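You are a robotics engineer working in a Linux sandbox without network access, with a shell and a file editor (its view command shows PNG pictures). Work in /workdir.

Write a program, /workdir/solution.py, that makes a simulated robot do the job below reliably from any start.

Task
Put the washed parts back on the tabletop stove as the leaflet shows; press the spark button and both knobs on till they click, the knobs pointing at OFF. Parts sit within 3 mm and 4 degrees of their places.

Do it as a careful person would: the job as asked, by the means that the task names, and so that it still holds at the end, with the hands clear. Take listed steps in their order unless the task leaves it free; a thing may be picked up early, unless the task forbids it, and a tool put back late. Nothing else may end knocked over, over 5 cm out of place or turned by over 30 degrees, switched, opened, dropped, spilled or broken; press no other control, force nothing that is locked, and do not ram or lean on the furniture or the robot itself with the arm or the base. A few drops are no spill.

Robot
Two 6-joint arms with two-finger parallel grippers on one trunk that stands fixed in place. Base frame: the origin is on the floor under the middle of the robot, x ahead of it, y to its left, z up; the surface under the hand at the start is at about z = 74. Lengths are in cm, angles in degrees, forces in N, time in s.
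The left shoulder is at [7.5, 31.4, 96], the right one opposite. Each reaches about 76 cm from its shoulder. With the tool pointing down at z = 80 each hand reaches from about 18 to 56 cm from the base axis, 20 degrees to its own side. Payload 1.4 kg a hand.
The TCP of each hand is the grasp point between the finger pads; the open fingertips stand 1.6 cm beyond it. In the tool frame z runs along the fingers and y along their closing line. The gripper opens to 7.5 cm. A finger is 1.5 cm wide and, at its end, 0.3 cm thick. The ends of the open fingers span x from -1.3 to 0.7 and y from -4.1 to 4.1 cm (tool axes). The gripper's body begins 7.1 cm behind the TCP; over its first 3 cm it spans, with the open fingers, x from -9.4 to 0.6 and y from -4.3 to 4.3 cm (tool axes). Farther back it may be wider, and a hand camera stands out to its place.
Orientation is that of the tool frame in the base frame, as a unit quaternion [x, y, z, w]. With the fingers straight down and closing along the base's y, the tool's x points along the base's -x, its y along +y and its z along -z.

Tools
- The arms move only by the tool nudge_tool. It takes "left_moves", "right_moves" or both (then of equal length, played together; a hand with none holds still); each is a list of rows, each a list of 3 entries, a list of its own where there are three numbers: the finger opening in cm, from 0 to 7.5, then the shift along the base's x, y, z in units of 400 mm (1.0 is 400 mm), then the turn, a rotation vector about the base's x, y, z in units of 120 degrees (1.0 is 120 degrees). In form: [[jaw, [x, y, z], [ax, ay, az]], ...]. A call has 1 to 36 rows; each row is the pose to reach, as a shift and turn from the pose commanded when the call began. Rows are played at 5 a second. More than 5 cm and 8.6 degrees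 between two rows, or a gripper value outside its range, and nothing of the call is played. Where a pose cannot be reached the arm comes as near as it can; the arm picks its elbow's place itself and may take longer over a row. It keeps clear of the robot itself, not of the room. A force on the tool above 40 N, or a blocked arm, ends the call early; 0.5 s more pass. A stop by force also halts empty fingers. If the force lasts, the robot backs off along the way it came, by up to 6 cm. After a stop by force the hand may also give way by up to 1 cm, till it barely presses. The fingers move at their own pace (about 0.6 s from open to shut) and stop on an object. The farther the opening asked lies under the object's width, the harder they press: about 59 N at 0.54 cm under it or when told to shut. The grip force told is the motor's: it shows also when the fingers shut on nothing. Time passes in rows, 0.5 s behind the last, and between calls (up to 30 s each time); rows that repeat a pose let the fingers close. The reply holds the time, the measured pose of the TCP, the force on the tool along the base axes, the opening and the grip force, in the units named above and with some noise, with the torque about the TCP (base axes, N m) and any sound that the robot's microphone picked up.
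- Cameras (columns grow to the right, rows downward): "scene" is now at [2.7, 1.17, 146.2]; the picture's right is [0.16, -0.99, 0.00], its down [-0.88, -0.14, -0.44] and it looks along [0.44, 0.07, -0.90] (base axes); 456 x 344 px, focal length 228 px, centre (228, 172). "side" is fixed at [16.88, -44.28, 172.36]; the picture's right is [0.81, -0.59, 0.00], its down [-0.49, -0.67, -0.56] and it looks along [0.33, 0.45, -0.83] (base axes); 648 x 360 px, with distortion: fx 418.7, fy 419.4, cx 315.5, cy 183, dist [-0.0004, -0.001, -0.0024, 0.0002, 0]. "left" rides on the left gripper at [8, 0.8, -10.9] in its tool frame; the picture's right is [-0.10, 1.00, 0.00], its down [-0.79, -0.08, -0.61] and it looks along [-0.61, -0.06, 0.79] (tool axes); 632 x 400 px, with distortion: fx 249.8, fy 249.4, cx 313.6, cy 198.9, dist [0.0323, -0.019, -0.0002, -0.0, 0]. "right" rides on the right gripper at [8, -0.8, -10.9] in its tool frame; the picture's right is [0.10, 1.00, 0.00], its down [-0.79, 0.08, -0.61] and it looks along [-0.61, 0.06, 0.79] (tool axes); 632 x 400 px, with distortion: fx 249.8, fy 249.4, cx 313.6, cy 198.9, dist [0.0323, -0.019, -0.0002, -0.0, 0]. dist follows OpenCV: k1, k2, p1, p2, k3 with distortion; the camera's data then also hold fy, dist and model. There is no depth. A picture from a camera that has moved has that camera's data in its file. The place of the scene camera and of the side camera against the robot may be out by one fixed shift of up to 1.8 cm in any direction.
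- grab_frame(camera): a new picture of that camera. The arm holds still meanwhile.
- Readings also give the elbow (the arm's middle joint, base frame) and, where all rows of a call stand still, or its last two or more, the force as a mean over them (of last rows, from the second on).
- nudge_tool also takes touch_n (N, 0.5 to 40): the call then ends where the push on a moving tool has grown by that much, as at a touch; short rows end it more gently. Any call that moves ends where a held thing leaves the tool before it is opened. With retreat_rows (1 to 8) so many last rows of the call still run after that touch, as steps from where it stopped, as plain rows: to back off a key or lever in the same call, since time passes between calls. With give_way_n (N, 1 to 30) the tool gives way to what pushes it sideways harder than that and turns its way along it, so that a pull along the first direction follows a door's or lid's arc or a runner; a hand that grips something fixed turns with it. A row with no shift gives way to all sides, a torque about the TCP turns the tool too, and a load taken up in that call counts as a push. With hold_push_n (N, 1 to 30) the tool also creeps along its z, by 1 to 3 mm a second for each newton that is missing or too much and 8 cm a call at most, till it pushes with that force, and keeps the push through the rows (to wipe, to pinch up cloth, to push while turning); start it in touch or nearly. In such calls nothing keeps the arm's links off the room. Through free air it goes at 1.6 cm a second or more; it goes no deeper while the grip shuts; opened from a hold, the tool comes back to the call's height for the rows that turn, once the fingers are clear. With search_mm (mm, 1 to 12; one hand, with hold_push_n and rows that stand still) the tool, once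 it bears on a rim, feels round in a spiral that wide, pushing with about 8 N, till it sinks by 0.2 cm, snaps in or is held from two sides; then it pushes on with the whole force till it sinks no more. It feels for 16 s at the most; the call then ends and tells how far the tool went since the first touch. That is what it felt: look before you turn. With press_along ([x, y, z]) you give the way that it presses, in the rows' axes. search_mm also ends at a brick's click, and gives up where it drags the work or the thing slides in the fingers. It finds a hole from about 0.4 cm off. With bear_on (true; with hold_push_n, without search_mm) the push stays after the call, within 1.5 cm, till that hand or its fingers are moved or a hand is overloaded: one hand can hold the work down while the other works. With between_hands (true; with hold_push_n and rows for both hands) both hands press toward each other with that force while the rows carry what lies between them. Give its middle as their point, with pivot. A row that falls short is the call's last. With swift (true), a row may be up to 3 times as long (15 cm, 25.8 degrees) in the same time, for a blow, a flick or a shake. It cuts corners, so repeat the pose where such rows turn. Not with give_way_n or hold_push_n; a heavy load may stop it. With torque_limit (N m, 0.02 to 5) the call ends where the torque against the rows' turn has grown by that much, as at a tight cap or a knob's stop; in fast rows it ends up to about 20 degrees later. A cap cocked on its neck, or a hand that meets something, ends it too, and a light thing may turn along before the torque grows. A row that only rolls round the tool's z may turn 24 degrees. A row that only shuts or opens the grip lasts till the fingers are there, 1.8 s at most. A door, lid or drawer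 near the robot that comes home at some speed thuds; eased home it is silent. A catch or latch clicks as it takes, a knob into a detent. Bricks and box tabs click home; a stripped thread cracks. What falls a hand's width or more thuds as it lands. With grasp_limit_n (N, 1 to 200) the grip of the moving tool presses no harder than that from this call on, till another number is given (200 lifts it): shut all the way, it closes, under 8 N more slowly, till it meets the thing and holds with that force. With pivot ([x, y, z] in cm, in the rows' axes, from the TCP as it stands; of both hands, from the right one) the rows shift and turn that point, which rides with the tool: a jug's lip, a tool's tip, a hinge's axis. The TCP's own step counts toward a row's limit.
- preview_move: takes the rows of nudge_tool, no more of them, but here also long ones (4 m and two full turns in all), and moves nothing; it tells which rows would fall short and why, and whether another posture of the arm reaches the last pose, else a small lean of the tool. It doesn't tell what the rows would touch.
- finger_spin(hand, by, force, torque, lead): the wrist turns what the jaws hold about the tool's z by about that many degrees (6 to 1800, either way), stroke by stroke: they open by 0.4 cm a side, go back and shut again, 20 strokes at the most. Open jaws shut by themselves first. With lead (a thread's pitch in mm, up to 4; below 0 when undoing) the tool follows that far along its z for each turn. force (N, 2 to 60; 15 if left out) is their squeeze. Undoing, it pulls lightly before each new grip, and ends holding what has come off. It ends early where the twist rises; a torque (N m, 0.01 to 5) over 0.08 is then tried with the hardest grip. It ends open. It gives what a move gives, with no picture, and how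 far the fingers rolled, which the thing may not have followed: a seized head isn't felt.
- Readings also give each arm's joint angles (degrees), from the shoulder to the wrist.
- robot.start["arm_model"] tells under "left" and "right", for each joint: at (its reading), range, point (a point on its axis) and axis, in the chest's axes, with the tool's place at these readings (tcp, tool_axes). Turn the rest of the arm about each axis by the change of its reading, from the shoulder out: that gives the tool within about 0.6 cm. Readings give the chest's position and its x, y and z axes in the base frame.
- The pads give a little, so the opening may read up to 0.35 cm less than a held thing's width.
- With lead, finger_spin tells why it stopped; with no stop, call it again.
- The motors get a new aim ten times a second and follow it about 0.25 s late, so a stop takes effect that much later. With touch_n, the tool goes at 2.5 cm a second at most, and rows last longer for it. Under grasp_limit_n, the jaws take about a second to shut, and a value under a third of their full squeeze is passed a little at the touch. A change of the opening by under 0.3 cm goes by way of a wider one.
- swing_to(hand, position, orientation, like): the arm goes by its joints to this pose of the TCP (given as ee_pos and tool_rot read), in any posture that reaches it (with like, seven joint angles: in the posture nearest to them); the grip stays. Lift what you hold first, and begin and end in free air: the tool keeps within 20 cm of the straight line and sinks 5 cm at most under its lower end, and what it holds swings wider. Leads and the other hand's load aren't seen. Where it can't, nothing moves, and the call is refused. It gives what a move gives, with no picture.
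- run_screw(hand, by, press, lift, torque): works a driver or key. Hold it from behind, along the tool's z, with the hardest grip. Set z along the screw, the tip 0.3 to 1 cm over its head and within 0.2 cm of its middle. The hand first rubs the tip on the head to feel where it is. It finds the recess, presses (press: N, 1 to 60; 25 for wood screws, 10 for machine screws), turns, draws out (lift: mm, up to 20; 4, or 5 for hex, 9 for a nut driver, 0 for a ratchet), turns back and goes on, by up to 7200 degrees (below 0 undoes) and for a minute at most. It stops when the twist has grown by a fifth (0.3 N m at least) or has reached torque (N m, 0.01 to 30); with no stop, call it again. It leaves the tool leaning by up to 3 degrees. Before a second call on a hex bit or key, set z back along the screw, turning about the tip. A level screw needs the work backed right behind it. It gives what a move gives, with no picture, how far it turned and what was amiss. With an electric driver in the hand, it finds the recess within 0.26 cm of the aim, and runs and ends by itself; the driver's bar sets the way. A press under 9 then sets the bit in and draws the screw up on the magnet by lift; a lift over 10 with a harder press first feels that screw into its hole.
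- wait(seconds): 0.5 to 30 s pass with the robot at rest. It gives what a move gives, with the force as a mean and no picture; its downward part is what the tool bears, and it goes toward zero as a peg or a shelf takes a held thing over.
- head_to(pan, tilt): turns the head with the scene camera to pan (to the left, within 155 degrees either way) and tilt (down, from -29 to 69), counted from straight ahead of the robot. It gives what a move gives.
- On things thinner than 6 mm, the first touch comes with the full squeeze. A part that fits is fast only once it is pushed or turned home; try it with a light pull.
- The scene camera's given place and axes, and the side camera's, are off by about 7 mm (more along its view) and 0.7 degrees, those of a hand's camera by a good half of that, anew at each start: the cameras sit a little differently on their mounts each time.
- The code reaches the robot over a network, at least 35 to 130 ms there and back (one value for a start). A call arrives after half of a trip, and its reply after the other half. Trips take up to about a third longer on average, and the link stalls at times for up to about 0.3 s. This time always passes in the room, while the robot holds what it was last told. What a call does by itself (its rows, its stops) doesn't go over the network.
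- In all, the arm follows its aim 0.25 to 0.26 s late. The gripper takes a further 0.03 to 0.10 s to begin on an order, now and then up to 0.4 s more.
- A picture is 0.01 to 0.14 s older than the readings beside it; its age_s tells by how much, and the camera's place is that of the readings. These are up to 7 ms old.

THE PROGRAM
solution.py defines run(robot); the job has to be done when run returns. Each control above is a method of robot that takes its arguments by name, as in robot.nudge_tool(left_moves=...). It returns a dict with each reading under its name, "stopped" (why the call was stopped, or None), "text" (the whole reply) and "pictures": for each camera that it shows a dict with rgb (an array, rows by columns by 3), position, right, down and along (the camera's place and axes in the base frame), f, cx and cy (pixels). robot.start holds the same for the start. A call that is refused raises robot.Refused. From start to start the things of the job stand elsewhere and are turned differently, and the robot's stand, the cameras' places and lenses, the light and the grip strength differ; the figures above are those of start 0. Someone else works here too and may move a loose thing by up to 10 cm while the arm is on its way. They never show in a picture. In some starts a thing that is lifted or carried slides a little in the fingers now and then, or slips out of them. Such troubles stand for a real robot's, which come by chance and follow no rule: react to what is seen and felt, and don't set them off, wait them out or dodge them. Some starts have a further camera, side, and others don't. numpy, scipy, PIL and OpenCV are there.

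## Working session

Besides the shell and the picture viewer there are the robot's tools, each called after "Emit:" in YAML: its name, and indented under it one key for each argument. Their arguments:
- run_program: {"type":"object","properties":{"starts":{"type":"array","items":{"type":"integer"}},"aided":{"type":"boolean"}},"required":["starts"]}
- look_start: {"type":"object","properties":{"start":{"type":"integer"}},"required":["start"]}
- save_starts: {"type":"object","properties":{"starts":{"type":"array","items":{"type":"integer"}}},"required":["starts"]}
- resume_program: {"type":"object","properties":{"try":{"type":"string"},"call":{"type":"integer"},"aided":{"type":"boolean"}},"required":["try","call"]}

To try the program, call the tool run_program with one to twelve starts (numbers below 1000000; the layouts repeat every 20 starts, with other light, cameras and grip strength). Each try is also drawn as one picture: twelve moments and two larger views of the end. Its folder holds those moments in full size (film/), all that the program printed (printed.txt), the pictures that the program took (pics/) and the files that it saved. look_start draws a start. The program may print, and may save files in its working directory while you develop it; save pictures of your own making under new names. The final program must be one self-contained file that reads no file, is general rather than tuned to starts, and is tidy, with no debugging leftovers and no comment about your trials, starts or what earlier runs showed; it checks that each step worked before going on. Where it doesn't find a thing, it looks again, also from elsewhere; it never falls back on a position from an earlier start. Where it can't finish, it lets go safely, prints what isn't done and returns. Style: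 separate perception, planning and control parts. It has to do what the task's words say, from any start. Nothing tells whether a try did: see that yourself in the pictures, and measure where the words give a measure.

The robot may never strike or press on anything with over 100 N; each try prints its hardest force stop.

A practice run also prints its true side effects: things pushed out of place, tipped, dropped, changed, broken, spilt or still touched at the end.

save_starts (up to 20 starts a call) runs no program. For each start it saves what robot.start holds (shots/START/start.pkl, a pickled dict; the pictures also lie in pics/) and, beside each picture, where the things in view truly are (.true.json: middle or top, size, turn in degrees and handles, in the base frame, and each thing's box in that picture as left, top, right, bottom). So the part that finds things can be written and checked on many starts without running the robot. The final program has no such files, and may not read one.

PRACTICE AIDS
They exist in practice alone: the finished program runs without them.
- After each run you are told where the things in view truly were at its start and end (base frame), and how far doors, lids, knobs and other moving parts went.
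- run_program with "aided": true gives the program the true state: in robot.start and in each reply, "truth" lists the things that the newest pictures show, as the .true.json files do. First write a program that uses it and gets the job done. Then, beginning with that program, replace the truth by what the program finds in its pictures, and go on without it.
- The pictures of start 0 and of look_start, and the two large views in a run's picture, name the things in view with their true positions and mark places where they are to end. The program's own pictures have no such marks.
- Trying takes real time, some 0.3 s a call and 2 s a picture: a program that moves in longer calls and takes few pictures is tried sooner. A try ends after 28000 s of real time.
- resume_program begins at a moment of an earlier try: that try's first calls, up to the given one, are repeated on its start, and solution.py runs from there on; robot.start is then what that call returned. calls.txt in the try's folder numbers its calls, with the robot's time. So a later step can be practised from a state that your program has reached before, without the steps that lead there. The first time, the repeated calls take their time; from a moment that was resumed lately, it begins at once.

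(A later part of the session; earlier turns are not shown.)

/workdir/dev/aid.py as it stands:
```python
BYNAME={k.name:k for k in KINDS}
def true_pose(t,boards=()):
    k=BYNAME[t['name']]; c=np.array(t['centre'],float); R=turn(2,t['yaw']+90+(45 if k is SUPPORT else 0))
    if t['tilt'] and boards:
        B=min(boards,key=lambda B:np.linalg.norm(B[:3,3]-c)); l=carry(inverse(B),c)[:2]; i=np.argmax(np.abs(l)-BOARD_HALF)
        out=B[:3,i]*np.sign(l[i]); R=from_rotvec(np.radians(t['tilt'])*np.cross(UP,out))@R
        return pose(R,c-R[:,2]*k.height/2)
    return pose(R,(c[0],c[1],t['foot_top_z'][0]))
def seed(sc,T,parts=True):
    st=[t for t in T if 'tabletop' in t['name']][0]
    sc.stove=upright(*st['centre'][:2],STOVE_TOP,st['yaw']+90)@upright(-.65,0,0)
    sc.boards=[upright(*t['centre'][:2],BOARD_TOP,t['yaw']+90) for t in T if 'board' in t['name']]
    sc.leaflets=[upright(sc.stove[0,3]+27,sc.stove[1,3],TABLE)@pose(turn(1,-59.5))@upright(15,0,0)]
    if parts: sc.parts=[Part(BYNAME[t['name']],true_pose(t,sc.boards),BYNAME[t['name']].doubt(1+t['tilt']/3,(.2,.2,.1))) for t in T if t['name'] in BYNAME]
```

```bash
cd /workdir && cat src/i_job.py && cat dev/rec.py && cat dev/mk.sh
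```

```text
# ======================================================================================
# The job: looking round, handling one part, and the whole sequence
# ======================================================================================

class Lookout:
    """Finds the things, and finds them again when they have moved."""

    HEAD_TURNS = ((7, 60), (-8, 56), (22, 56), (7, 68), (7, 48))
    SURE = 1.3    # the merit of a sighting that needs no second look

    def __init__(self, driver):
        self.driver, self.scene = driver, driver.scene
        self.coverage, self.head_turn, self.stove_from_head = None, None, None

    def find_fixtures(self):
        scene = self.scene
        for head_turn in self.HEAD_TURNS:
            view = self.driver.overlook(*head_turn)
            stove = find_stove(view)
            if stove is None:
                continue
            boards, leaflets = find_boards(view, stove), find_leaflets(view, stove)
            if scene.stove is None or len(boards + leaflets) > len(scene.boards + scene.leaflets):
                scene.stove, scene.boards, scene.leaflets = stove, boards, leaflets
                self.head_turn, self.stove_from_head = head_turn, stove
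            if len(scene.boards + scene.leaflets) == 3:
                break
        if scene.stove is None:
            raise Mishap('the stove was not found')
        self.coverage = Coverage(scene.stove)

    def check_stove(self):
        """Follow the stove if the head sees that it has moved."""
        stove = find_stove(self.driver.overlook(*self.head_turn))
        if stove is not None and stride(stove, self.stove_from_head) > 1.0:
            self.scene.move_stove(stove @ inverse(self.stove_from_head))
            self.stove_from_head = stove

    def get_bearings(self, hand):
        """Learn how the hand and its camera sit, from looks at the stove from several sides."""
        side, cameras = 1 if hand.name == 'left' else -1, []
        for target, distance in (((-2, 4 * side, 0), 30), ((-6, 0, 0), 20), ((-4, 9 * side, 0), 20)):
            _, tool = viewpoint(self.scene, hand, carry(self.scene.stove, target), distance, cameras)
            cameras.append(self.look_from(hand, tool, KINDS, calibrate=True).camera)

    def look_from(self, hand, tool, kinds, calibrate=False):
        hand.jaw = FULL_OPENING
        self.driver.travel(hand, tool)
        view = self.driver.look(hand, calibrate)
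        self.take_in(hand, view, kinds)
        return view

    def take_in(self, hand, view, kinds):
        """Search a picture for parts of these kinds."""
        quality = sight_quality(hand, Relief(self.scene.fixtures()), view.camera[None], self.coverage.tiles)[0]
        if quality.max() > 0.15:
            find_parts(view, self.scene, kinds, self.coverage.tiles[quality > 0.15])
        self.coverage.note(view.camera, quality)

    def look_close(self, point, kinds):
        """Look at a point with the hand that sees it best, from a side that is new."""
        options = [(*viewpoint(self.scene, hand, point, 20, self.coverage.cameras[-3:]), hand)
                   for hand in self.driver.hands]
        cost, tool, hand = min(options, key=lambda option: option[0] + (option[2] is not self.driver.active))
        if not np.isfinite(cost):
            raise Mishap('there is no place to look from')
        return self.look_from(hand, tool, kinds)

    def seek(self, least, hands=None):
        """Look for the missing parts as long as a look is worth this much."""
        while self.scene.missing():
            options = [(*survey_pose(self.scene, hand, self.coverage), hand) for hand in hands or self.driver.hands]
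            worth, tool, hand = max(options, key=lambda option: option[0] * (1 + (option[2] is self.driver.active)))
            if worth < least:
                break
            self.look_from(hand, tool, KINDS)

    def lose(self, part, points, radius):
        """Forget a part, which may now lie within the radius of one of the points."""
        self.scene.parts.remove(part)
        self.coverage.expect(points, radius)

    def check_neighbours(self, hand, view, part):
        """Make sure that the other loose parts in a picture are still where they were."""
        for other in [p for p in self.scene.parts if p is not part and not p.place]:
            if has_gone(view, other, self.scene.obstacles(other)):
                self.lose(other, other.pose[:3, 3], 11)
                self.take_in(hand, view, self.scene.missing())

    def part_for(self, place):
        """The loose part that is to go to the place, looked for all over if need be."""
        scene, goal = self.scene, self.scene.goal(place)
        self.seek(1.5)
        for _ in range(3):
            if not scene.loose(place.kind):
                self.seek(0.3)
            if not scene.loose(place.kind):
                self.coverage = Coverage(scene.stove)
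                continue
            part = min(scene.loose(place.kind), key=lambda p: gap_between(p.pose, goal))
            if part.merit >= self.SURE or part.checked:
                return part
            self.lose(part, part.pose[:3, 3], 4)
            self.look_close(part.pose[:3, 3], KINDS)
            for again in scene.parts:
                again.checked |= gap_between(again.pose, part.pose) < 3
        raise Mishap(f'no {place.kind.name} was found')


class Fitter:
    """Takes parts up and puts them down."""

    def __init__(self, driver, lookout):
        self.driver, self.lookout, self.scene = driver, lookout, driver.scene

    def sight(self, hand, part, turn_deg, shift_cm):
        """Measure the part that the hand is about to take."""
        view, kind = self.driver.look(hand), part.kind
        if not self.scene.track(part, view, kind.doubt(turn_deg, shift_cm), kind.doubt(3, (0.8, 0.8, 0.1))):
            self.lookout.lose(part, part.pose[:3, 3], 11)
            self.lookout.take_in(hand, view, KINDS)
            raise Mishap(f'the {kind.name} is not where it was')
        return view

    def pick(self, move):
        driver, hand, part, kind = self.driver, move.hand, move.part, move.part.kind
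        hand.jaw = kind.opening
        driver.travel(hand, raised(move.pick, HOVER))
        view = self.sight(hand, part, 1.5, (0.5, 0.5, 0.2))
        if kind is KNOB and not has_spot(view, kind, part.pose, []):
            raise Doubt(part, 'the knob points another way')
        self.lookout.check_neighbours(hand, view, part)
        move = adjust_move(self.scene, move)
        if not np.isfinite(move.cost):
            raise Mishap(f'the {kind.name} cannot be taken as planned')
        driver.travel(hand, raised(move.pick, kind.height - kind.tips[0] + 0.8))
        self.sight(hand, part, 0.3, 0.1)
        driver.glide(hand, move.pick, 0.5, touch_n=10)
        self.sight(hand, part, 0.3, 0.07)
        if stride(hand.tool, move.pick) > 0.8:
            raise Mishap(f'the fingers did not get round the {kind.name}')
        if stride(hand.tool, move.pick) > 0.2:
            driver.settle(hand, move.pick)
        part.pose = part.pose @ move.turn
        hold = inverse(hand.tool) @ part.pose
        driver.set_jaws(hand, 0.0)
        if not max(kind.width - 0.5, 0.25 * kind.width) < hand.width < kind.width + 0.4:
            driver.set_jaws(hand, kind.opening)
            raise Doubt(part, f'the fingers did not shut on the {kind.name}')
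        hand.part, hand.hold = part, hold
        driver.rise(hand, 2.5)
        self.check_hold(hand, 2.5, (0.08, 0.25, 0.08))

    def check_hold(self, hand, turn_deg=0.3, shift_cm=0.03):
        if not hand.measure_hold(self.driver.look(hand), self.scene, turn_deg, shift_cm):
            raise Mishap(f'the {hand.part.kind.name} is not seen in the fingers')

    def bring(self, hand, goal, height):
        """Carry the held part over a goal; gives the goal's frame, turned to suit the grip."""
        for _ in range(3):
            frame = drop_frame(self.scene, hand, goal)
            if frame is None:
                break
            self.driver.travel(hand, raised(frame, height) @ inverse(hand.hold))
            hand.measure_hold(self.driver.look(hand), self.scene, 0.7, 0.05)
            if stride(hand.part.pose, raised(frame, height)) < 1.2:
                return frame
        raise Mishap(f'the {hand.part.kind.name} cannot be put down as it is held')

    def line_up(self, hand, frame):
        """Bring the held part to a nearby pose, by sight."""
        for _ in range(3):
            self.driver.glide(hand, raised(frame, 0.2) @ inverse(hand.hold), 1.0)
            self.check_hold(hand)
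            if stride(hand.part.pose, raised(frame, 0.2)) < 0.45:
                break
        self.driver.settle(hand, frame @ inverse(hand.hold))

    def seat(self, hand, frame, place, feel):
        """One try at getting the held part home, by feel if it catches; tells whether it went there."""
        def is_down():
            self.check_hold(hand, 0.5, 0.04)
            aside, above, _ = misfit(hand.part, frame)
            return aside < 0.7 and above < (0.7 if place.clicks else 0.3)

        driver = self.driver
        self.line_up(hand, raised(frame, place.depth + 0.4))
        driver.sounds.clear()
        driver.glide(hand, raised(frame, -0.1) @ inverse(hand.hold), 0.3, touch_n=8)
        if not is_down():
            driver.press(hand, 8 if feel else 4, **({'search_mm': 6} if feel else {}))
            if not is_down():
                return False
        if place.clicks:
            for force in (8, 14, 22):
                if not driver.clicked():
                    driver.press(hand, force)
            driver.glide(hand, frame @ inverse(hand.hold))
        return driver.clicked() or not place.clicks

    def release(self, hand, frame):
        """Let go of the part and draw back; tells whether it is then seen there."""
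        part, hand.part = hand.part, None
        part.pose, part.covariance = frame, part.kind.doubt(1.3, 0.12)
        self.driver.set_jaws(hand, part.kind.opening)
        self.driver.rise(hand, HOVER)
        return self.gauge(part, self.driver.look(hand))

    def gauge(self, part, view):
        """Measure a part that has been put down; tells whether the picture shows it."""
        return self.scene.track(part, view, part.kind.doubt(0.7, 0.1), part.kind.doubt(6, 0.6))

    def set_down(self, hand, goal):
        frame = self.bring(hand, goal, 2.0)
        self.driver.glide(hand, raised(frame, -0.1) @ inverse(hand.hold), 0.4, touch_n=8)
        self.release(hand, frame)

    def install(self, hand, place):
        part, goal = hand.part, self.scene.goal(place)
        self.scene.approached = place
        frame = self.bring(hand, goal, HOVER)
        if not hand.sees_stove:
            raise StoveLost('the stove is not where it was')
        if not any(self.seat(hand, frame, place, feel) for feel in (False, True, True)):
            raise Mishap(f'the {place.name} does not go home')
        seen = self.release(hand, shifted(frame, goal[:3, 3] - frame[:3, 3]))
        self.verify(part, place, seen)
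        self.scene.approached = None

    def verify(self, part, place, seen):
        """Count the part as fitted if it sits in the place; a doubt is settled from other sides."""
        part.place = None
        for further_looks in (2, 1, 0):
            aside, above, angle = misfit(part, self.scene.goal(place))
            if seen and aside < 0.22 and abs(above) < 0.25 and angle < 3.0:
                part.place = place
                return
            if further_looks:
                seen = self.gauge(part, self.lookout.look_close(part.pose[:3, 3], ()))
        if not seen:
            self.lookout.lose(part, part.pose[:3, 3], 6)
        raise Mishap(f'the {place.name} does not sit right')


class Job:
    ATTEMPTS = 10    # carries and failed tries for one place

    def __init__(self, robot):
        self.scene = Scene()
        self.driver = Driver(robot, self.scene)
        self.lookout = Lookout(self.driver)
        self.fitter = Fitter(self.driver, self.lookout)

    def survey(self):
        for hand in self.driver.hands:
            hand.calibrate(self.driver.picture(hand.name))
            self.driver.glide(hand, PARKED[hand.name], 2.8)
        self.lookout.find_fixtures()
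        for hand in reversed(self.driver.hands):
            self.persist(self.lookout.get_bearings, hand)
            self.persist(self.lookout.seek, 5.0, [hand])

    def persist(self, step, *arguments):
        """Take a step, and take it again after a mishap; tells whether it worked."""
        for _ in range(3):
            try:
                step(*arguments)
                return True
            except Mishap as mishap:
                self.recover(mishap)
        return False

    def recover(self, mishap):
        """Take note of a lost part, and bring the hand up into free air."""
        print(f'{mishap}; trying again')
        driver, hand = self.driver, self.driver.active
        try:
            if isinstance(mishap, Doubt):
                mishap.part.merit, mishap.part.checked = 0.0, False
            if isinstance(mishap, Slip):
                part, hand.part = hand.part, None
                self.lookout.lose(part, np.array(driver.trail[-10:]) + hand.tool[:3, :3] @ hand.hold[:3, 3], 8)
                driver.set_jaws(hand, part.kind.opening)
            driver.rise(hand, np.clip(STOVE_TOP + 9 - hand.tool[2, 3], 0.5, 4))
            if isinstance(mishap, StoveLost):
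                driver.park(hand)
                self.lookout.check_stove()
        except Slip as slip:
            self.recover(slip)
        except Mishap as further:
            print(further)

    def fill(self, place):
        """Bring a part to the place, by way of other spots if need be."""
        scene, fitter, move, failures = self.scene, self.fitter, None, 0
        for _ in range(self.ATTEMPTS):
            try:
                if not self.driver.active.part:
                    move, failures = plan_move(scene, self.driver.hands, self.lookout.part_for(place), place), 0
                    if not np.isfinite(move.cost):
                        raise Doubt(move.part, f'the {place.kind.name} is out of reach')
                    fitter.pick(move)
                if failures >= 2:
                    fitter.set_down(move.hand, spare_goal(scene, move.hand))
                elif not move.place:
                    fitter.set_down(move.hand, move.goal)
                else:
                    fitter.install(move.hand, place)
                    return True
            except Mishap as mishap:
                failures += 1
                self.recover(mishap)
        return False

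    def inspect(self):
        """Look the stove over; the place of a part that has been disturbed is open again."""
        scene = self.scene
        for side in (1, -1):
            view = self.lookout.look_close(carry(scene.stove, (-2, side * 5, 0)), ())
            for part in [p for p in scene.parts if p.place and not scene.covered(p.place)]:
                if part.place.local[1, 3] * side >= 0:
                    self.fitter.verify(part, part.place, self.fitter.gauge(part, view))

    def assemble(self):
        for _ in range(3):
            if not all(self.fill(place) for place in self.scene.open_places()):
                return
            self.persist(self.inspect)
            if not self.scene.open_places():
                return

    def withdraw(self):
        """Set down whatever is still held, and move the hand clear."""
        hand = self.driver.active
        if hand.part:
            self.fitter.set_down(hand, spare_goal(self.scene, hand))
        self.driver.park(hand)


def run(robot):
    job = Job(robot)
    try:
        job.survey()
    except Mishap as mishap:
        print(mishap)
    else:
        job.assemble()
        job.persist(job.withdraw)
    undone = [place.name for place in job.scene.open_places()]
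    print(f'Not done: {", ".join(undone)}.' if undone else 'All parts are in their places.')


import pickle,time,traceback,builtins
OUT=open('dev.txt','w',buffering=1)
def say(*a): builtins.print(*a,file=OUT)
def print(*a): builtins.print('[%d]'%len(REC.log),*a); say('!!!!',*a)
class Rec:
    def __init__(s,r):
        s.r=r; s.start=r.start; s.Refused=r.Refused; s.log=[]; s.seen=None; s.add('start',{},r.start)
    def add(s,name,kw,rep):
        d=dict(rep); d['tag']=name; d['kw']=kw
        d['pictures']={c:{k:(cv2.imencode('.png',v)[1] if k=='rgb' else v) for k,v in p.items()} for c,p in (rep.get('pictures') or {}).items()}
        s.log.append(d); s.last=rep; s.t=rep.get('t',getattr(s,'t',0))
        if name=='grab_frame': s.seen=rep.get('truth')
        if name=='nudge_tool':
            h='left' if 'left_moves' in kw else 'right'; g={k:v for k,v in kw.items() if 'moves' not in k}
            if g or rep['stopped'] or rep.get('heard'): say('   call',len(s.log)-1,h,g,'F',rep[h+'_wrist_force'],'w',rep[h+'_grip_width'],'stopped:',str(rep['stopped'])[:75],'heard',rep.get('heard'))
    def __getattr__(s,name):
        def f(**kw):
            t=time.time(); rep=getattr(s.r,name)(**kw); s.add(name,kw,rep); s.log[-1]['wall']=(t,time.time(),time.process_time()); return rep
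        return f
    def save(s): pickle.dump(s.log,open('log.pkl','wb'))
def fmt(d): return '[%4.1f %4.1f %4.1f |%5.2f %5.2f %5.2f]'%(*np.degrees(d[:3]),*d[3:])
def spy(cls,name,show):
    f=getattr(cls,name) if cls else globals()[name]
    def g(*a,**k):
        st=show(*a,**k); next(st); r=f(*a,**k)
        try: st.send(r)
        except StopIteration: pass
        return r
    if cls: setattr(cls,name,g)
    else: globals()[name]=g
_search=search_pose; FITS=[]
def search_pose(*a,**k):
    FITS.append(_search(*a,**k)); del FITS[:-3]; return FITS[-1]
def tru(part):
    c=[t for t in (REC.seen or []) if t['name']==part.kind.name]
    if not c: return ''
    t=min(c,key=lambda t:np.linalg.norm(np.array(t['centre'])-part.pose[:3,3])); return 'TRUE %s y%s t%s z%s'%(t['centre'][:2],t['yaw'],t['tilt'],t['foot_top_z'][0])
def _loc(hand,view,scene,*a,**k):
    t=hand.tool; r=yield; f=FITS[-1]
    REC.log[-1]['note']=dict(hand=hand.name,camera=view.camera,mount=hand.mount,width=hand.width,stove=scene.stove,boards=scene.boards,leaflets=scene.leaflets,fits=[],things=[(p.kind.name,p.pose,bool(p.place)) for p in scene.parts],tool=hand.tool,hold=hand.hold if hand.part else None)
    say('   pic %d t%.0f %s loc %.2f/%d'%(len(REC.log)-1,REC.t,hand.name[0],f.support,f.seen),fmt(displacement(hand.tool,t)),'' if r else 'DISAGREE' if f.seen>300 else 'no stove')
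def _trk(scene,part,view,*a,**k):
    t=part.pose; c=part.covariance; FITS.clear(); r=yield; f,g=FITS[0],FITS[-1]
    REC.log[-1].get('note',{}).get('fits',[]).append((part.kind.name,t,c,a,part.pose,f.support,g.support,g.pose))
    say('     trk %s %.2f,%.2f/%d'%(part.kind.name[-9:],f.support,g.support,f.seen),fmt(displacement(part.pose,t)),'at %.2f %.2f %.2f l%.1f y%.1f'%(*part.pose[:3,3],lean_of(part.pose),yaw_of(part.pose)),tru(part),'' if r else 'NOT THERE')
def _cal(hand,picture):
    t=hand.mount; r=yield
    say('   calib',hand.name,'sup %.2f'%FITS[-1].support,fmt(displacement(hand.mount,t)))
def _adm(scene,p):
    yield
    if p in scene.parts: say('     admit %s m%.2f at %.1f %.1f %.1f l%.0f'%(p.kind.name,p.merit,*p.pose[:3,3],lean_of(p.pose)),tru(p))
def _plan(scene,hands,part,place):
    m=yield
    say('==',place.name,m.hand.name,'cost %.1f lean %.0f'%(m.cost,180-lean_of(m.pick)),'from',part.pose[:3,3].round(1),'direct' if m.place else m.goal[:3,3].round(1))
def _mis(part,goal):
    r=yield
    say('     misfit %.2f %.2f %.1f'%r)
def _lose(s,part,pts,r):
    say('   LOSE',part.kind.name,part.pose[:3,3].round(1),r); yield
def _jaw(s,hand,o):
    yield
    say('   jaws',o,'->',hand.width)
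spy(Hand,'locate',_loc); spy(Scene,'track',_trk); spy(Hand,'calibrate',_cal); spy(Scene,'admit',_adm); spy(None,'plan_move',_plan); spy(None,'misfit',_mis); spy(Lookout,'lose',_lose); spy(Driver,'set_jaws',_jaw)
_run=run
def run(robot):
    global REC
    REC=Rec(robot)
    try: _run(REC)
    except Exception: print(traceback.format_exc()[-500:])
    finally: REC.save()
cd /workdir; cat src/*.py dev/rec.py > solution.py; python -c "import ast;ast.parse(open('solution.py').read())"
```

```bash
cd /workdir && cat dev/plan0.py; echo ------; cat dev/d5.py; ls dev; ls; ls runs 2>/dev/null | tail -50
```

```text
exec(open('/workdir/dev/ba.py').read()); exec(open('/workdir/dev/aid.py').read())
import time,json
for n in map(int,sys.argv[1:] or range(20)):
    s=pickle.load(open(f'shots/{n}/start.pkl','rb')); T=json.load(open(f'shots/{n}/pics/000_scene.true.json'))['things']
    sc=Scene(); seed(sc,T); hands=[Hand(h,s,s['pictures'][h]) for h in HANDS]
    for h in hands: h.error.follow(pose(pointing(0),(25,48 if h.name=='left' else -48,100)))
    print('layout',n,len(sc.parts)); t=time.time(); line=[]
    for place in PLACES:
        ps=[p for p in sc.parts if p.kind is place.kind and not p.place]
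        if not ps: line.append(place.name+' MISSING'); continue
        part=min(ps,key=lambda p:gap_between(p.pose,sc.goal(place))); txt=place.name.replace('burner ','').replace('left ','L').replace('right ','R')[:12]+':'
        for k in range(3):
            m=plan_move(sc,hands,part,place)
            if not np.isfinite(m.cost): txt+=' NONE'; part.place=place; part.pose=sc.goal(place); break
            h=m.hand; lean=lambda T:np.degrees(np.arccos(-T[2,2]))
            txt+=' %s%.0f/%.1f'%(h.name[0],lean(m.pick),m.cost)
            try:
                h.width=part.kind.opening
                route(sc,h,raised(m.pick,HOVER)); h.error.follow(h.error.reading_for(m.pick)); h.width=part.kind.width
                h.part=part; h.hold=inverse(m.grip); e=m.goal@m.grip
                route(sc,h,raised(e,HOVER))
            except Mishap: txt+=' NOROUTE'
            h.error.follow(h.error.reading_for(m.goal@m.grip)); h.part=None; part.pose=m.goal
            if m.place: part.place=place; break
            txt+='>(%.0f,%.0f,%.0f)'%tuple(m.goal[:3,3])
        line.append(txt)
    print('  '+' | '.join(line),'%.1fs'%(time.time()-t),flush=True)
------
exec(open('/workdir/dev/d1.py').read().split("if __name__")[0])
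for run in sys.argv[1:]:
    parts=[]; print(run); 
    for k,v,h,sc,truth in views(run):
        sc.parts=parts; cov=Coverage(sc.stove); q=sight_quality(h,Relief(sc.fixtures()),v.camera[None],cov.tiles)[0]; t=time.time()
        adm=sc.admit; log=[]
        def admit(p):
            K,T=min(truth,key=lambda x:gap_between(x[1],p.pose)); ok=K is p.kind and gap_between(T,p.pose)<1 and (not K.period or abs(wrap(yaw_of(T)-yaw_of(p.pose),K.period))<15)
            if not ok: log.append('%s@%s(%.1f) m%.2f'%(p.kind.name,K.name,gap_between(T,p.pose),p.merit))
            p.ok=ok; adm(p)
        sc.admit=admit
        find_parts(v,sc,KINDS,cov.tiles[q>.15]); parts=sc.parts
        print('  ',k,'%.1fs'%(time.time()-t),len(parts),'bad',sum(not p.ok for p in parts),log)
    print('  missing',[k.name for k in sc.missing()],'merits',np.sort([p.merit for p in parts]).round(2))
FP.pkl
FP2.pkl
aid.py
ba.py
ba0.py
base.py
bb.py
c1.py
c2.py
c3.py
calls.py
chains
crop.py
cv.py
d1.py
d2.py
d3.py
d4.py
d5.py
d6.py
d7.py
e1.py
e2.py
e3.py
f0.py
f1.py
g1.py
g2.py
h1.py
k1.py
k2.py
kobs.pkl
ld.py
lint.py
m1.py
mk.sh
mkchains.py
mont.py
o1.pkl
o2.pkl
o3.pkl
old
p1.py
p2.py
p3.py
plan0.py
pm.py
pm_10.pkl
pviews.pkl
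r1.py
rec.py
rp.out
rp.py
s1.py
s2.py
s3.py
s4.py
s5.py
s6.py
s7.py
seg.sh
sf.py
t1.py
t2.py
t3.py
t4.py
var
x1.py
x2.py
dev
pics
runs
shots
solution.py
src
start0
v
002_start0
003_start2
003_start7
004_start14
005_start14
006_start14
007_start14
008_start1
008_start10
008_start13
008_start16
008_start6
008_start9
010_start21
010_start34
011_start22
011_start23
011_start24
011_start25
011_start26
011_start27
011_start36
011_start41
```

```bash
cd /workdir && cat dev/h1.py; python dev/h1.py 011_start27 2>&1 | tail -40; cat dev/seg.sh
```

```text
"""change of hold during carries"""
exec(open('/workdir/dev/ba.py').read()); exec(open('/workdir/dev/aid.py').read())
for run in sys.argv[2:]:
    L=pickle.load(open(f'/workdir/runs/{run}/log.pkl','rb')); first=None; line=[]
    for k,d in enumerate(L):
        n=d.get('note')
        if not n: continue
        if n['hold'] is None:
            if line: print(run[4:],' '.join(line))
            first=None; line=[]; continue
        if not n['fits']: continue
        f=n['fits'][0]
        if sys.argv[1] not in f[0]: continue
        h=inverse(n['tool'])@f[4]
        if first is None: first=n['hold']; line.append('%d:'%k)
        if len(line)<4:
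            M=h@inverse(first); line.append('[%.1f %.1f %.1f|%.2f %.2f %.2f]'%(*np.degrees(to_rotvec(M[:3,:3])),*M[:3,3]))
awk -v a=$2 -v b=$3 '{if(match($0,/(pic|call) [0-9]+/)){split(substr($0,RSTART,RLENGTH),x," ");k=x[2]+0} if(k>=a&&k<=b)print}' /workdir/runs/$1/dev.txt | sed 's/stopped: stopped in row \([0-9]*\).*the force on the tool changed by as much as.*heard/TOUCH \1/; s/stopped: None heard None//; s/, .press_along.: .0, 0, -1.//' | awk '/^   pic /{if(p)print p; p=$1" "$2" "$4" "$6; if($NF=="DISAGREE")p=p" DIS"; next} /^     trk/{sub(/^ +trk/,""); print p" |"$0; p=""; next} {if(p)print p; p=""; print}' | cut -c1-175
```

```bash
cd /workdir && grep -n '==\|!!!!' runs/011_start27/dev.txt | cut -c1-150; grep -n '!!!!' runs/011_start2[2-6]/dev.txt runs/011_start41/dev.txt | cut -c1-150
```

```text
43:== left drip pan left cost 0.0 lean 0 from [49.6 50.4 74.8] direct
66:== right drip pan right cost 0.3 lean 4 from [ 60.4 -32.5  74.3] direct
89:== left large burner head left cost 0.1 lean 5 from [54.  35.5 74.6] direct
112:== right small burner head right cost 0.3 lean 10 from [ 54.8 -13.5  74.5] direct
135:== left large flame ring right cost 4.5 lean 0 from [ 45.1 -17.   74.4] [31.9  4.4 80.6]
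152:== left large flame ring left cost 0.0 lean 0 from [31.7  4.5 80.6] direct
175:== right small flame ring left cost 0.3 lean 10 from [44.9 35.4 74.6] direct
198:== left large burner cap left cost 0.1 lean 0 from [35.9 35.4 74.6] direct
210:!!!! the large burner cap has slipped from the fingers; trying again
220:== left large burner cap left cost 0.4 lean 0 from [38.1 32.1 74.6] direct
243:== right small burner cap left cost 0.8 lean 15 from [ 34.2 -14.5  74.7] direct
266:== left pan support left cost 0.0 lean 1 from [30.3 50.4 74.9] direct
277:!!!! the left hand did not get through; trying again
284:!!!! the pan support is not seen in the fingers; trying again
286:!!!! the pan support has slipped from the fingers; trying again
295:== left pan support right cost 2.0 lean 25 from [ 36.3 -36.9  74.7] direct
356:== right pan support left cost 0.6 lean 8 from [22.  33.1 74.3] direct
367:!!!! the left hand did not get through; trying again
368:!!!! the left hand did not get through; trying again
370:!!!! the left hand did not get through; trying again
372:!!!! the left hand did not get through; trying again
374:!!!! the left hand did not get through; trying again
383:== right pan support left cost 0.1 lean 4 from [40.1 38.1 75.3] direct
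416:== left stove knob left cost 4.4 lean 5 from [28.6 39.  74.7] [28.9 36.9 74.6]
435:== left stove knob left cost 0.3 lean 0 from [29.  37.5 74.5] direct
458:== right stove knob right cost 0.3 lean 0 from [ 23.6 -17.   74.6] direct
481:== spark button right cost 0.1 lean 5 from [ 40.6 -24.3  74.6] direct
514:!!!! the left pan support does not sit right; trying again
526:!!!! the left large burner cap does not sit right; trying again
546:== left large burner cap left cost 0.2 lean 0 from [43.2 18.8 83.7] direct
583:== left pan support left cost 0.0 lean 0 from [48.3 35.6 74.7] direct
630:!!!! the left pan support does not go home; trying again
657:!!!! All parts are in their places.
runs/011_start22/dev.txt:252:!!!! the right small burner cap does not go home; trying again
runs/011_start22/dev.txt:418:!!!! All parts are in their places.
runs/011_start23/dev.txt:208:!!!! the fingers did not get round the small burner cap; trying again
runs/011_start23/dev.txt:217:!!!! the fingers did not get round the small burner cap; trying again
runs/011_start23/dev.txt:267:!!!! the right small burner cap does not go home; trying again
runs/011_start23/dev.txt:268:!!!! the right hand did not get through; trying again
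runs/011_start23/dev.txt:466:!!!! All parts are in their places.
runs/011_start24/dev.txt:387:!!!! All parts are in their places.
runs/011_start25/dev.txt:229:!!!! the fingers did not get round the small burner cap; trying again
runs/011_start25/dev.txt:407:!!!! All parts are in their places.
runs/011_start26/dev.txt:90:!!!! the large burner head is not where it was; trying again
runs/011_start26/dev.txt:204:!!!! the small flame ring cannot be put down as it is held; trying again
runs/011_start26/dev.txt:205:!!!! the small flame ring cannot be put down as it is held; trying again
runs/011_start26/dev.txt:225:!!!! the left hand did not get through; trying again
runs/011_start26/dev.txt:228:!!!! the small flame ring cannot be put down as it is held; trying again
runs/011_start26/dev.txt:229:!!!! the left hand did not get through; trying again
runs/011_start26/dev.txt:306:!!!! the small burner cap is not where it was; trying again
runs/011_start26/dev.txt:318:!!!! the fingers did not get round the small burner cap; trying again
runs/011_start26/dev.txt:328:!!!! the small burner cap is not where it was; trying again
runs/011_start26/dev.txt:340:!!!! the fingers did not get round the small burner cap; trying again
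runs/011_start26/dev.txt:500:!!!! the spark button cannot be put down as it is held; trying again
runs/011_start26/dev.txt:501:!!!! the spark button cannot be put down as it is held; trying again
runs/011_start26/dev.txt:545:!!!! All parts are in their places.
runs/011_start41/dev.txt:158:!!!! the right small burner head does not go home; trying again
runs/011_start41/dev.txt:446:!!!! All parts are in their places.
```

```bash
cd /workdir && python dev/h1.py ' ' 011_start27 2>&1 | tail -30; sed -n 198,300p runs/011_start27/dev.txt | cut -c1-170 | grep -v admit | head -90
```

```text
start27 37: [-0.2 0.1 0.0|-0.63 0.10 -0.07] [-0.1 0.1 0.0|-0.62 0.10 -0.07] [-0.1 0.2 0.0|-0.62 0.10 -0.09]
start27 57: [0.0 -0.1 -0.0|-0.24 0.12 0.02] [-0.1 -0.1 0.0|-0.24 0.12 0.02] [-0.2 -0.0 0.0|-0.24 0.12 0.01]
start27 81: [-0.2 -0.1 0.0|-0.00 0.15 -0.03] [-0.3 -0.1 0.0|-0.00 0.16 -0.03] [-0.3 -0.1 0.0|-0.00 0.16 -0.03]
start27 105: [-0.3 -0.6 0.1|0.03 0.01 0.10] [-0.3 -0.4 0.1|0.02 0.00 0.11] [-0.4 -0.4 0.1|0.01 0.01 0.13]
start27 126: [-0.0 -0.4 0.0|-0.05 0.03 -0.01] [-0.0 -0.1 -0.0|-0.06 0.03 -0.02]
start27 143: [0.4 -0.4 0.0|-0.08 0.06 -0.05] [0.4 -0.1 0.0|-0.08 0.05 -0.05] [0.3 -0.1 0.0|-0.08 0.04 -0.06]
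start27 162: [-0.1 -0.4 0.0|-0.02 0.04 -0.05] [0.1 -0.2 -0.0|-0.03 0.04 -0.05] [0.1 -0.1 -0.0|-0.03 0.04 -0.05]
start27 182: [-0.5 -0.2 0.0|-0.05 -0.01 -0.01]
start27 198: [0.1 -0.1 -0.0|-0.05 0.16 -0.01] [-0.0 0.1 0.0|-0.05 0.16 -0.02] [-0.1 -0.1 0.0|-0.05 0.15 -0.02]
start27 219: [-0.2 -0.4 0.1|-0.00 0.05 -0.00] [-0.2 -0.4 0.1|-0.00 0.05 0.01] [-0.3 -0.4 0.1|0.00 0.05 -0.00]
start27 240: [0.1 -0.1 0.2|-0.05 -0.07 -0.02] [0.1 -0.1 0.2|-0.05 -0.07 -0.02] [0.1 -0.1 0.2|-0.05 -0.07 -0.02]
start27 270: [0.3 0.5 -0.0|-0.03 0.06 -0.07] [0.3 4.2 0.0|-0.07 0.09 -0.05] [0.3 4.2 -0.1|-0.07 0.08 -0.06]
start27 333: [8.4 10.8 -2.2|-0.12 0.15 0.14] [1.2 14.2 0.1|0.05 0.12 -0.87] [1.1 14.3 0.1|0.05 0.12 -0.87]
start27 361: [-0.3 -0.1 0.2|-0.05 0.13 -0.04] [-0.3 0.0 0.1|-0.05 0.13 -0.06] [-0.3 0.1 0.2|-0.05 0.13 -0.06]
start27 394: [0.1 0.3 0.4|0.04 -0.01 -0.07] [1.0 -5.1 1.4|-0.33 -0.05 0.54] [1.0 -4.9 1.3|-0.33 -0.04 0.53]
start27 412: [-0.1 0.1 0.4|-0.02 0.01 -0.04] [0.1 0.2 0.7|-0.02 0.01 -0.06] [0.0 0.2 0.9|-0.01 0.02 -0.07]
start27 436: [0.0 0.4 -0.8|0.06 -0.03 -0.02] [-0.1 -0.0 -1.1|0.08 -0.04 -0.03] [-0.1 -0.3 -1.2|0.10 -0.04 -0.04]
start27 457: [0.2 -0.5 -0.0|-0.00 0.08 -0.02] [0.3 -0.6 -0.0|-0.00 0.09 -0.01] [0.5 -0.7 -0.0|-0.01 0.10 0.00]
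start27 502: [-0.2 -0.5 -0.0|-0.03 0.03 -0.03] [-0.1 -0.4 -0.0|-0.03 0.04 -0.03] [-0.1 -0.3 -0.0|-0.03 0.03 -0.03]
start27 532: [0.1 -0.3 0.1|0.01 0.01 -0.09] [0.1 -0.3 0.0|0.01 0.00 -0.10] [0.0 -0.3 0.1|0.01 0.01 -0.10]
== left large burner cap left cost 0.1 lean 0 from [35.9 35.4 74.6] direct
   pic 175 t374 l loc 0.82/1267 [-0.0  0.0  0.1 | 0.04 -0.03  0.03] 
     trk urner cap 0.93,0.93/237 [-0.3  0.1 -0.0 | 0.03  0.02  0.03] at 35.95 35.42 74.65 l0.1 y-0.0 TRUE [36.6, 34.2] y-90.0 t0 z74.6 
   pic 177 t378 l loc 0.82/1022 [-0.0  0.1 -0.1 |-0.02 -0.06 -0.02] 
     trk urner cap 0.93,0.93/272 [-0.0 -0.0  0.0 |-0.04  0.06  0.01] at 35.91 35.48 74.66 l0.1 y0.0 TRUE [36.6, 34.2] y-90.0 t0 z74.6 
   call 178 left {'touch_n': 10} F [-0.2, 0.0, 0.4] w 7.51 stopped: None heard None
   pic 179 t381 l loc 0.75/657 [-0.0  0.0 -0.0 | 0.00 -0.03 -0.00] 
     trk urner cap 0.79,0.76/294 [-0.1  0.1 -0.0 |-0.01 -0.02 -0.01] at 35.91 35.46 74.65 l0.2 y-0.0 TRUE [36.6, 34.2] y-90.0 t0 z74.6 
   jaws 0.0 -> 5.69
   pic 182 t386 l loc 0.84/1171 [-0.1  0.0  0.0 | 0.02  0.00 -0.02] 
     trk urner cap 0.82,0.83/246 [ 0.5 -0.2 -0.0 | 0.05  0.01  0.01] at 35.99 35.46 76.76 l0.3 y0.0 TRUE [36.7, 34.2] y-90.0 t0 z76.7 
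   call 183 left {} F [-0.4, 0.2, 0.6] w 0.04 stopped: stopped in row 8 (left hand): the held thing left the tool; the commanded p heard None
!!!! the large burner cap has slipped from the fingers; trying again
   LOSE large burner cap [36.  35.5 76.8] 8
   jaws 7.5 -> 7.45
   pic 187 t397 l loc 0.86/948 [-0.0 -0.1  0.1 | 0.09 -0.02  0.00] 
   LOSE large burner cap [38.1 32.  74.6] 4
   pic 189 t409 l loc 0.84/1090 [ 0.0  0.2  0.0 |-0.01 -0.07 -0.01] 
== left large burner cap left cost 0.4 lean 0 from [38.1 32.1 74.6] direct
   pic 191 t414 l loc 0.85/995 [ 0.1  0.0  0.1 | 0.06 -0.02  0.01] 
     trk urner cap 0.92,0.92/238 [ 0.4  0.0  0.0 | 0.04  0.01  0.01] at 38.13 32.08 74.61 l0.4 y0.0 TRUE [38.8, 30.8] y-118.0 t0 z74.6 
   pic 193 t418 l loc 0.90/662 [-0.0 -0.1  0.1 | 0.04 -0.01 -0.03] 
     trk urner cap 0.93,0.93/217 [-0.2  0.0  0.0 | 0.01 -0.01 -0.02] at 38.14 32.07 74.59 l0.1 y0.0 TRUE [38.8, 30.8] y-118.0 t0 z74.6 
   call 194 left {'touch_n': 10} F [-1.1, 0.7, 0.4] w 7.45 stopped: None heard None
   pic 195 t420 l loc 0.91/488 [-0.0 -0.0  0.0 | 0.01  0.01  0.00] 
     trk urner cap 0.93,0.93/207 [-0.0  0.0  0.0 | 0.00 -0.01 -0.01] at 38.14 32.06 74.58 l0.1 y0.0 TRUE [38.8, 30.8] y-118.0 t0 z74.6 
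   jaws 0.0 -> 5.66
   pic 198 t424 l loc 0.86/763 [ 0.0  0.0 -0.1 |-0.01 -0.06 -0.05] 
     trk urner cap 0.83,0.84/240 [ 0.0 -0.1 -0.0 |-0.13  0.10  0.01] at 37.89 32.12 76.85 l0.1 y69.9 TRUE [38.5, 30.9] y-118.0 t0 z76.9 
   pic 200 t430 l loc 0.87/3183 [ 0.1  0.2 -0.0 |-0.04 -0.04 -0.08] 
     trk urner cap 0.84,0.84/237 [ 0.1  0.1  0.0 |-0.00 -0.00  0.00] at 43.44 18.63 89.17 l0.2 y-19.7 TRUE [44.1, 17.5] y152.0 t0 z89.2 
   pic 202 t434 l loc 0.85/3169 [ 0.0 -0.0 -0.1 |-0.02 -0.05  0.04] 
     trk urner cap 0.68,0.73/237 [ 0.0 -0.2 -0.0 | 0.00 -0.00 -0.00] at 43.35 18.66 84.98 l0.4 y-19.8 TRUE [43.9, 17.5] y152.0 t0 z85.0 
   call 206 left {'touch_n': 8} F [0.6, 0.2, 2.0] w 5.66 stopped: None heard None
   pic 207 t441 l loc 0.85/3184 [ 0.1 -0.1  0.1 | 0.00  0.07  0.01] 
     trk urner cap 0.87,0.91/239 [-0.3 -0.1  0.0 | 0.01  0.01 -0.01] at 43.51 18.76 83.82 l0.2 y-19.8 TRUE [44.1, 17.6] y152.0 t0 z83.8 
     misfit 0.16 0.14 0.2
   jaws 7.5 -> 7.5
   pic 210 t446 l loc 0.77/3580 [-0.0  0.1 -0.0 | 0.03 -0.03 -0.01] 
     trk urner cap 0.99,0.99/191 [ 0.2 -0.0  0.0 | 0.09  0.05  0.01] at 43.45 18.74 83.69 l0.2 y-19.9 TRUE [44.1, 17.6] y152.0 t0 z83.7 
     misfit 0.10 0.01 0.2
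== right small burner cap left cost 0.8 lean 15 from [ 34.2 -14.5  74.7] direct
   pic 212 t452 l loc 0.90/490 [-0.1 -0.1 -0.0 |-0.05 -0.06 -0.04] 
     trk urner cap 0.85,0.85/187 [ 0.4  0.2 -0.0 |-0.01  0.06 -0.05] at 34.23 -14.44 74.60 l0.5 y-0.0 TRUE [34.8, -15.6] y-143.0 t0 z74.6 
   pic 214 t456 l loc 0.81/377 [-0.0 -0.1  0.0 |-0.05 -0.02 -0.03] 
     trk urner cap 0.91,0.91/122 [-0.2 -0.1  0.0 | 0.01 -0.05 -0.01] at 34.24 -14.49 74.59 l0.3 y0.0 TRUE [34.8, -15.6] y-143.0 t0 z74.6 
   call 215 left {'touch_n': 10} F [1.1, -3.4, -2.2] w 6.29 stopped: None heard None
   pic 216 t458 l loc 0.89/222 [-0.0 -0.0  0.0 | 0.02  0.04 -0.03] 
     trk urner cap 0.83,0.83/94 [-0.1 -0.1 -0.0 | 0.02 -0.01  0.01] at 34.25 -14.49 74.60 l0.2 y0.0 TRUE [34.8, -15.6] y-143.0 t0 z74.6 
   jaws 0.0 -> 4.35
   pic 219 t462 l loc 0.83/450 [-0.0  0.0  0.0 | 0.01  0.03 -0.05] 
     trk urner cap 0.99,0.99/172 [-0.3 -0.4 -0.0 | 0.06  0.01  0.00] at 34.30 -14.41 76.96 l0.2 y-70.0 TRUE [34.9, -15.6] y-143.0 t0 z77.0 
   pic 221 t467 l loc 0.90/1782 [-0.0  0.0  0.1 | 0.14  0.15  0.02] 
     trk urner cap 0.99,0.99/172 [-0.0 -0.0  0.0 | 0.00 -0.00 -0.01] at 43.50 -0.18 89.35 l0.2 y-40.2 TRUE [44.1, -1.4] y-113.0 t0 z89.3 
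   pic 223 t470 l loc 0.82/1973 [-0.1 -0.1 -0.1 |-0.01  0.01 -0.00] 
     trk urner cap 0.79,0.86/172 [ 0.0 -0.0 -0.0 |-0.00  0.00  0.00] at 43.50 -0.25 84.95 l0.2 y-40.3 TRUE [44.1, -1.5] y-113.0 t0 z84.9 
   call 226 left {'touch_n': 8} F [3.7, -1.8, 4.7] w 4.35 stopped: None heard None
   pic 227 t475 l loc 0.84/2009 [-0.0 -0.0 -0.0 |-0.02  0.00 -0.01] 
     trk urner cap 0.84,0.86/172 [ 0.0 -0.0  0.0 |-0.00  0.00 -0.00] at 43.45 -0.43 83.91 l0.3 y-40.0 TRUE [44.0, -1.6] y-113.0 t0 z83.9 
     misfit 0.11 0.23 0.3
   jaws 6.3 -> 6.24
   pic 230 t480 l loc 0.78/1944 [ 0.0  0.0  0.0 |-0.00 -0.01 -0.00] 
     trk urner cap 0.98,0.98/189 [ 0.2 -0.4 -0.0 |-0.01 -0.06  0.08] at 43.40 -0.39 83.76 l0.4 y-39.9 TRUE [44.0, -1.6] y-113.0 t0 z83.7 
     misfit 0.06 0.08 0.4
== left pan support left cost 0.0 lean 1 from [30.3 50.4 74.9] direct
   pic 233 t487 l loc 0.00/0 [ 0.0  0.0  0.0 | 0.00  0.00  0.00] no stove
     trk n support 0.92,0.92/1056 [-0.5  0.1  0.1 | 0.30 -0.27 -0.19] at 30.58 50.14 74.73 l0.1 y45.0 TRUE [31.3, 48.9] y-90.0 t0 z74.6 
   pic 235 t489 l loc 0.00/0 [ 0.0  0.0  0.0 | 0.00  0.00  0.00] no stove
     trk n support 0.93,0.93/1111 [ 0.0 -0.0  0.0 | 0.04  0.04  0.00] at 30.62 50.19 74.74 l0.1 y45.0 TRUE [31.3, 48.9] y-90.0 t0 z74.6 
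   call 236 left {'touch_n': 10} F [-1.0, 0.8, 0.8] w 2.34 stopped: None heard None
   pic 237 t491 l loc 0.00/0 [ 0.0  0.0  0.0 | 0.00  0.00  0.00] no stove
     trk n support 0.93,0.93/1103 [-0.0  0.0 -0.0 |-0.05  0.02  0.03] at 30.57 50.20 74.76 l0.1 y45.0 TRUE [31.3, 48.9] y-90.0 t0 z74.6 
   jaws 0.0 -> 0.55
   pic 240 t494 l loc 0.00/0 [ 0.0  0.0  0.0 | 0.00  0.00  0.00] no stove
     trk n support 0.93,0.93/1017 [ 0.0 -0.1 -0.2 | 0.11 -0.02  0.03] at 30.53 50.08 77.15 l0.3 y-135.1 TRUE [31.3, 48.8] y-90.0 t0 z76.9 
!!!! the left hand did not get through; trying again
   pic 244 t500 l loc 0.88/2249 [ 0.5  0.1  0.1 | 0.05  0.30  0.05] 
     trk n support 0.28,0.35/1043 [ 0.0  0.0  0.0 | 0.00  0.00  0.00] at 43.49 20.21 86.40 l3.5 y134.3 TRUE [37.6, 27.3] y-126.0 t115 z76.3 NOT THERE
   pic 246 t505 l loc 0.84/2310 [ 0.1 -0.0  0.0 | 0.01 -0.00 -0.03] 
     trk n support 0.27,0.38/1080 [ 0.0  0.0  0.0 | 0.00  0.00  0.00] at 43.56 19.67 86.34 l2.3 y134.3 TRUE [37.7, 27.1] y-127.0 t117 z76.4 NOT THERE
   pic 248 t510 l loc 0.84/2254 [-0.0  0.0  0.0 |-0.00  0.01  0.01] 
     trk n support 0.31,0.44/1031 [ 0.0  0.0  0.0 | 0.00  0.00  0.00] at 43.40 18.68 82.60 l0.1 y134.9 TRUE [37.1, 27.1] y-120.0 t130 z74.4 NOT THERE
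!!!! the pan support is not seen in the fingers; trying again
   call 250 left {} F [-0.5, 0.7, 0.3] w 0.0 stopped: stopped in row 15 (left hand): the held thing left the tool; the commanded  heard None
!!!! the pan support has slipped from the fingers; trying again
   LOSE pan support [43.4 18.7 82.6] 8
   jaws 2.37 -> 2.37
   pic 254 t523 l loc 0.86/1809 [-0.1  0.0  0.1 |-0.02  0.03  0.03] 
   pic 256 t533 l loc 0.87/2305 [-0.1 -0.0 -0.1 | 0.05 -0.12  0.01] 
   pic 258 t543 l loc 0.92/1992 [ 0.0 -0.1 -0.1 | 0.03  0.01  0.05] 
```

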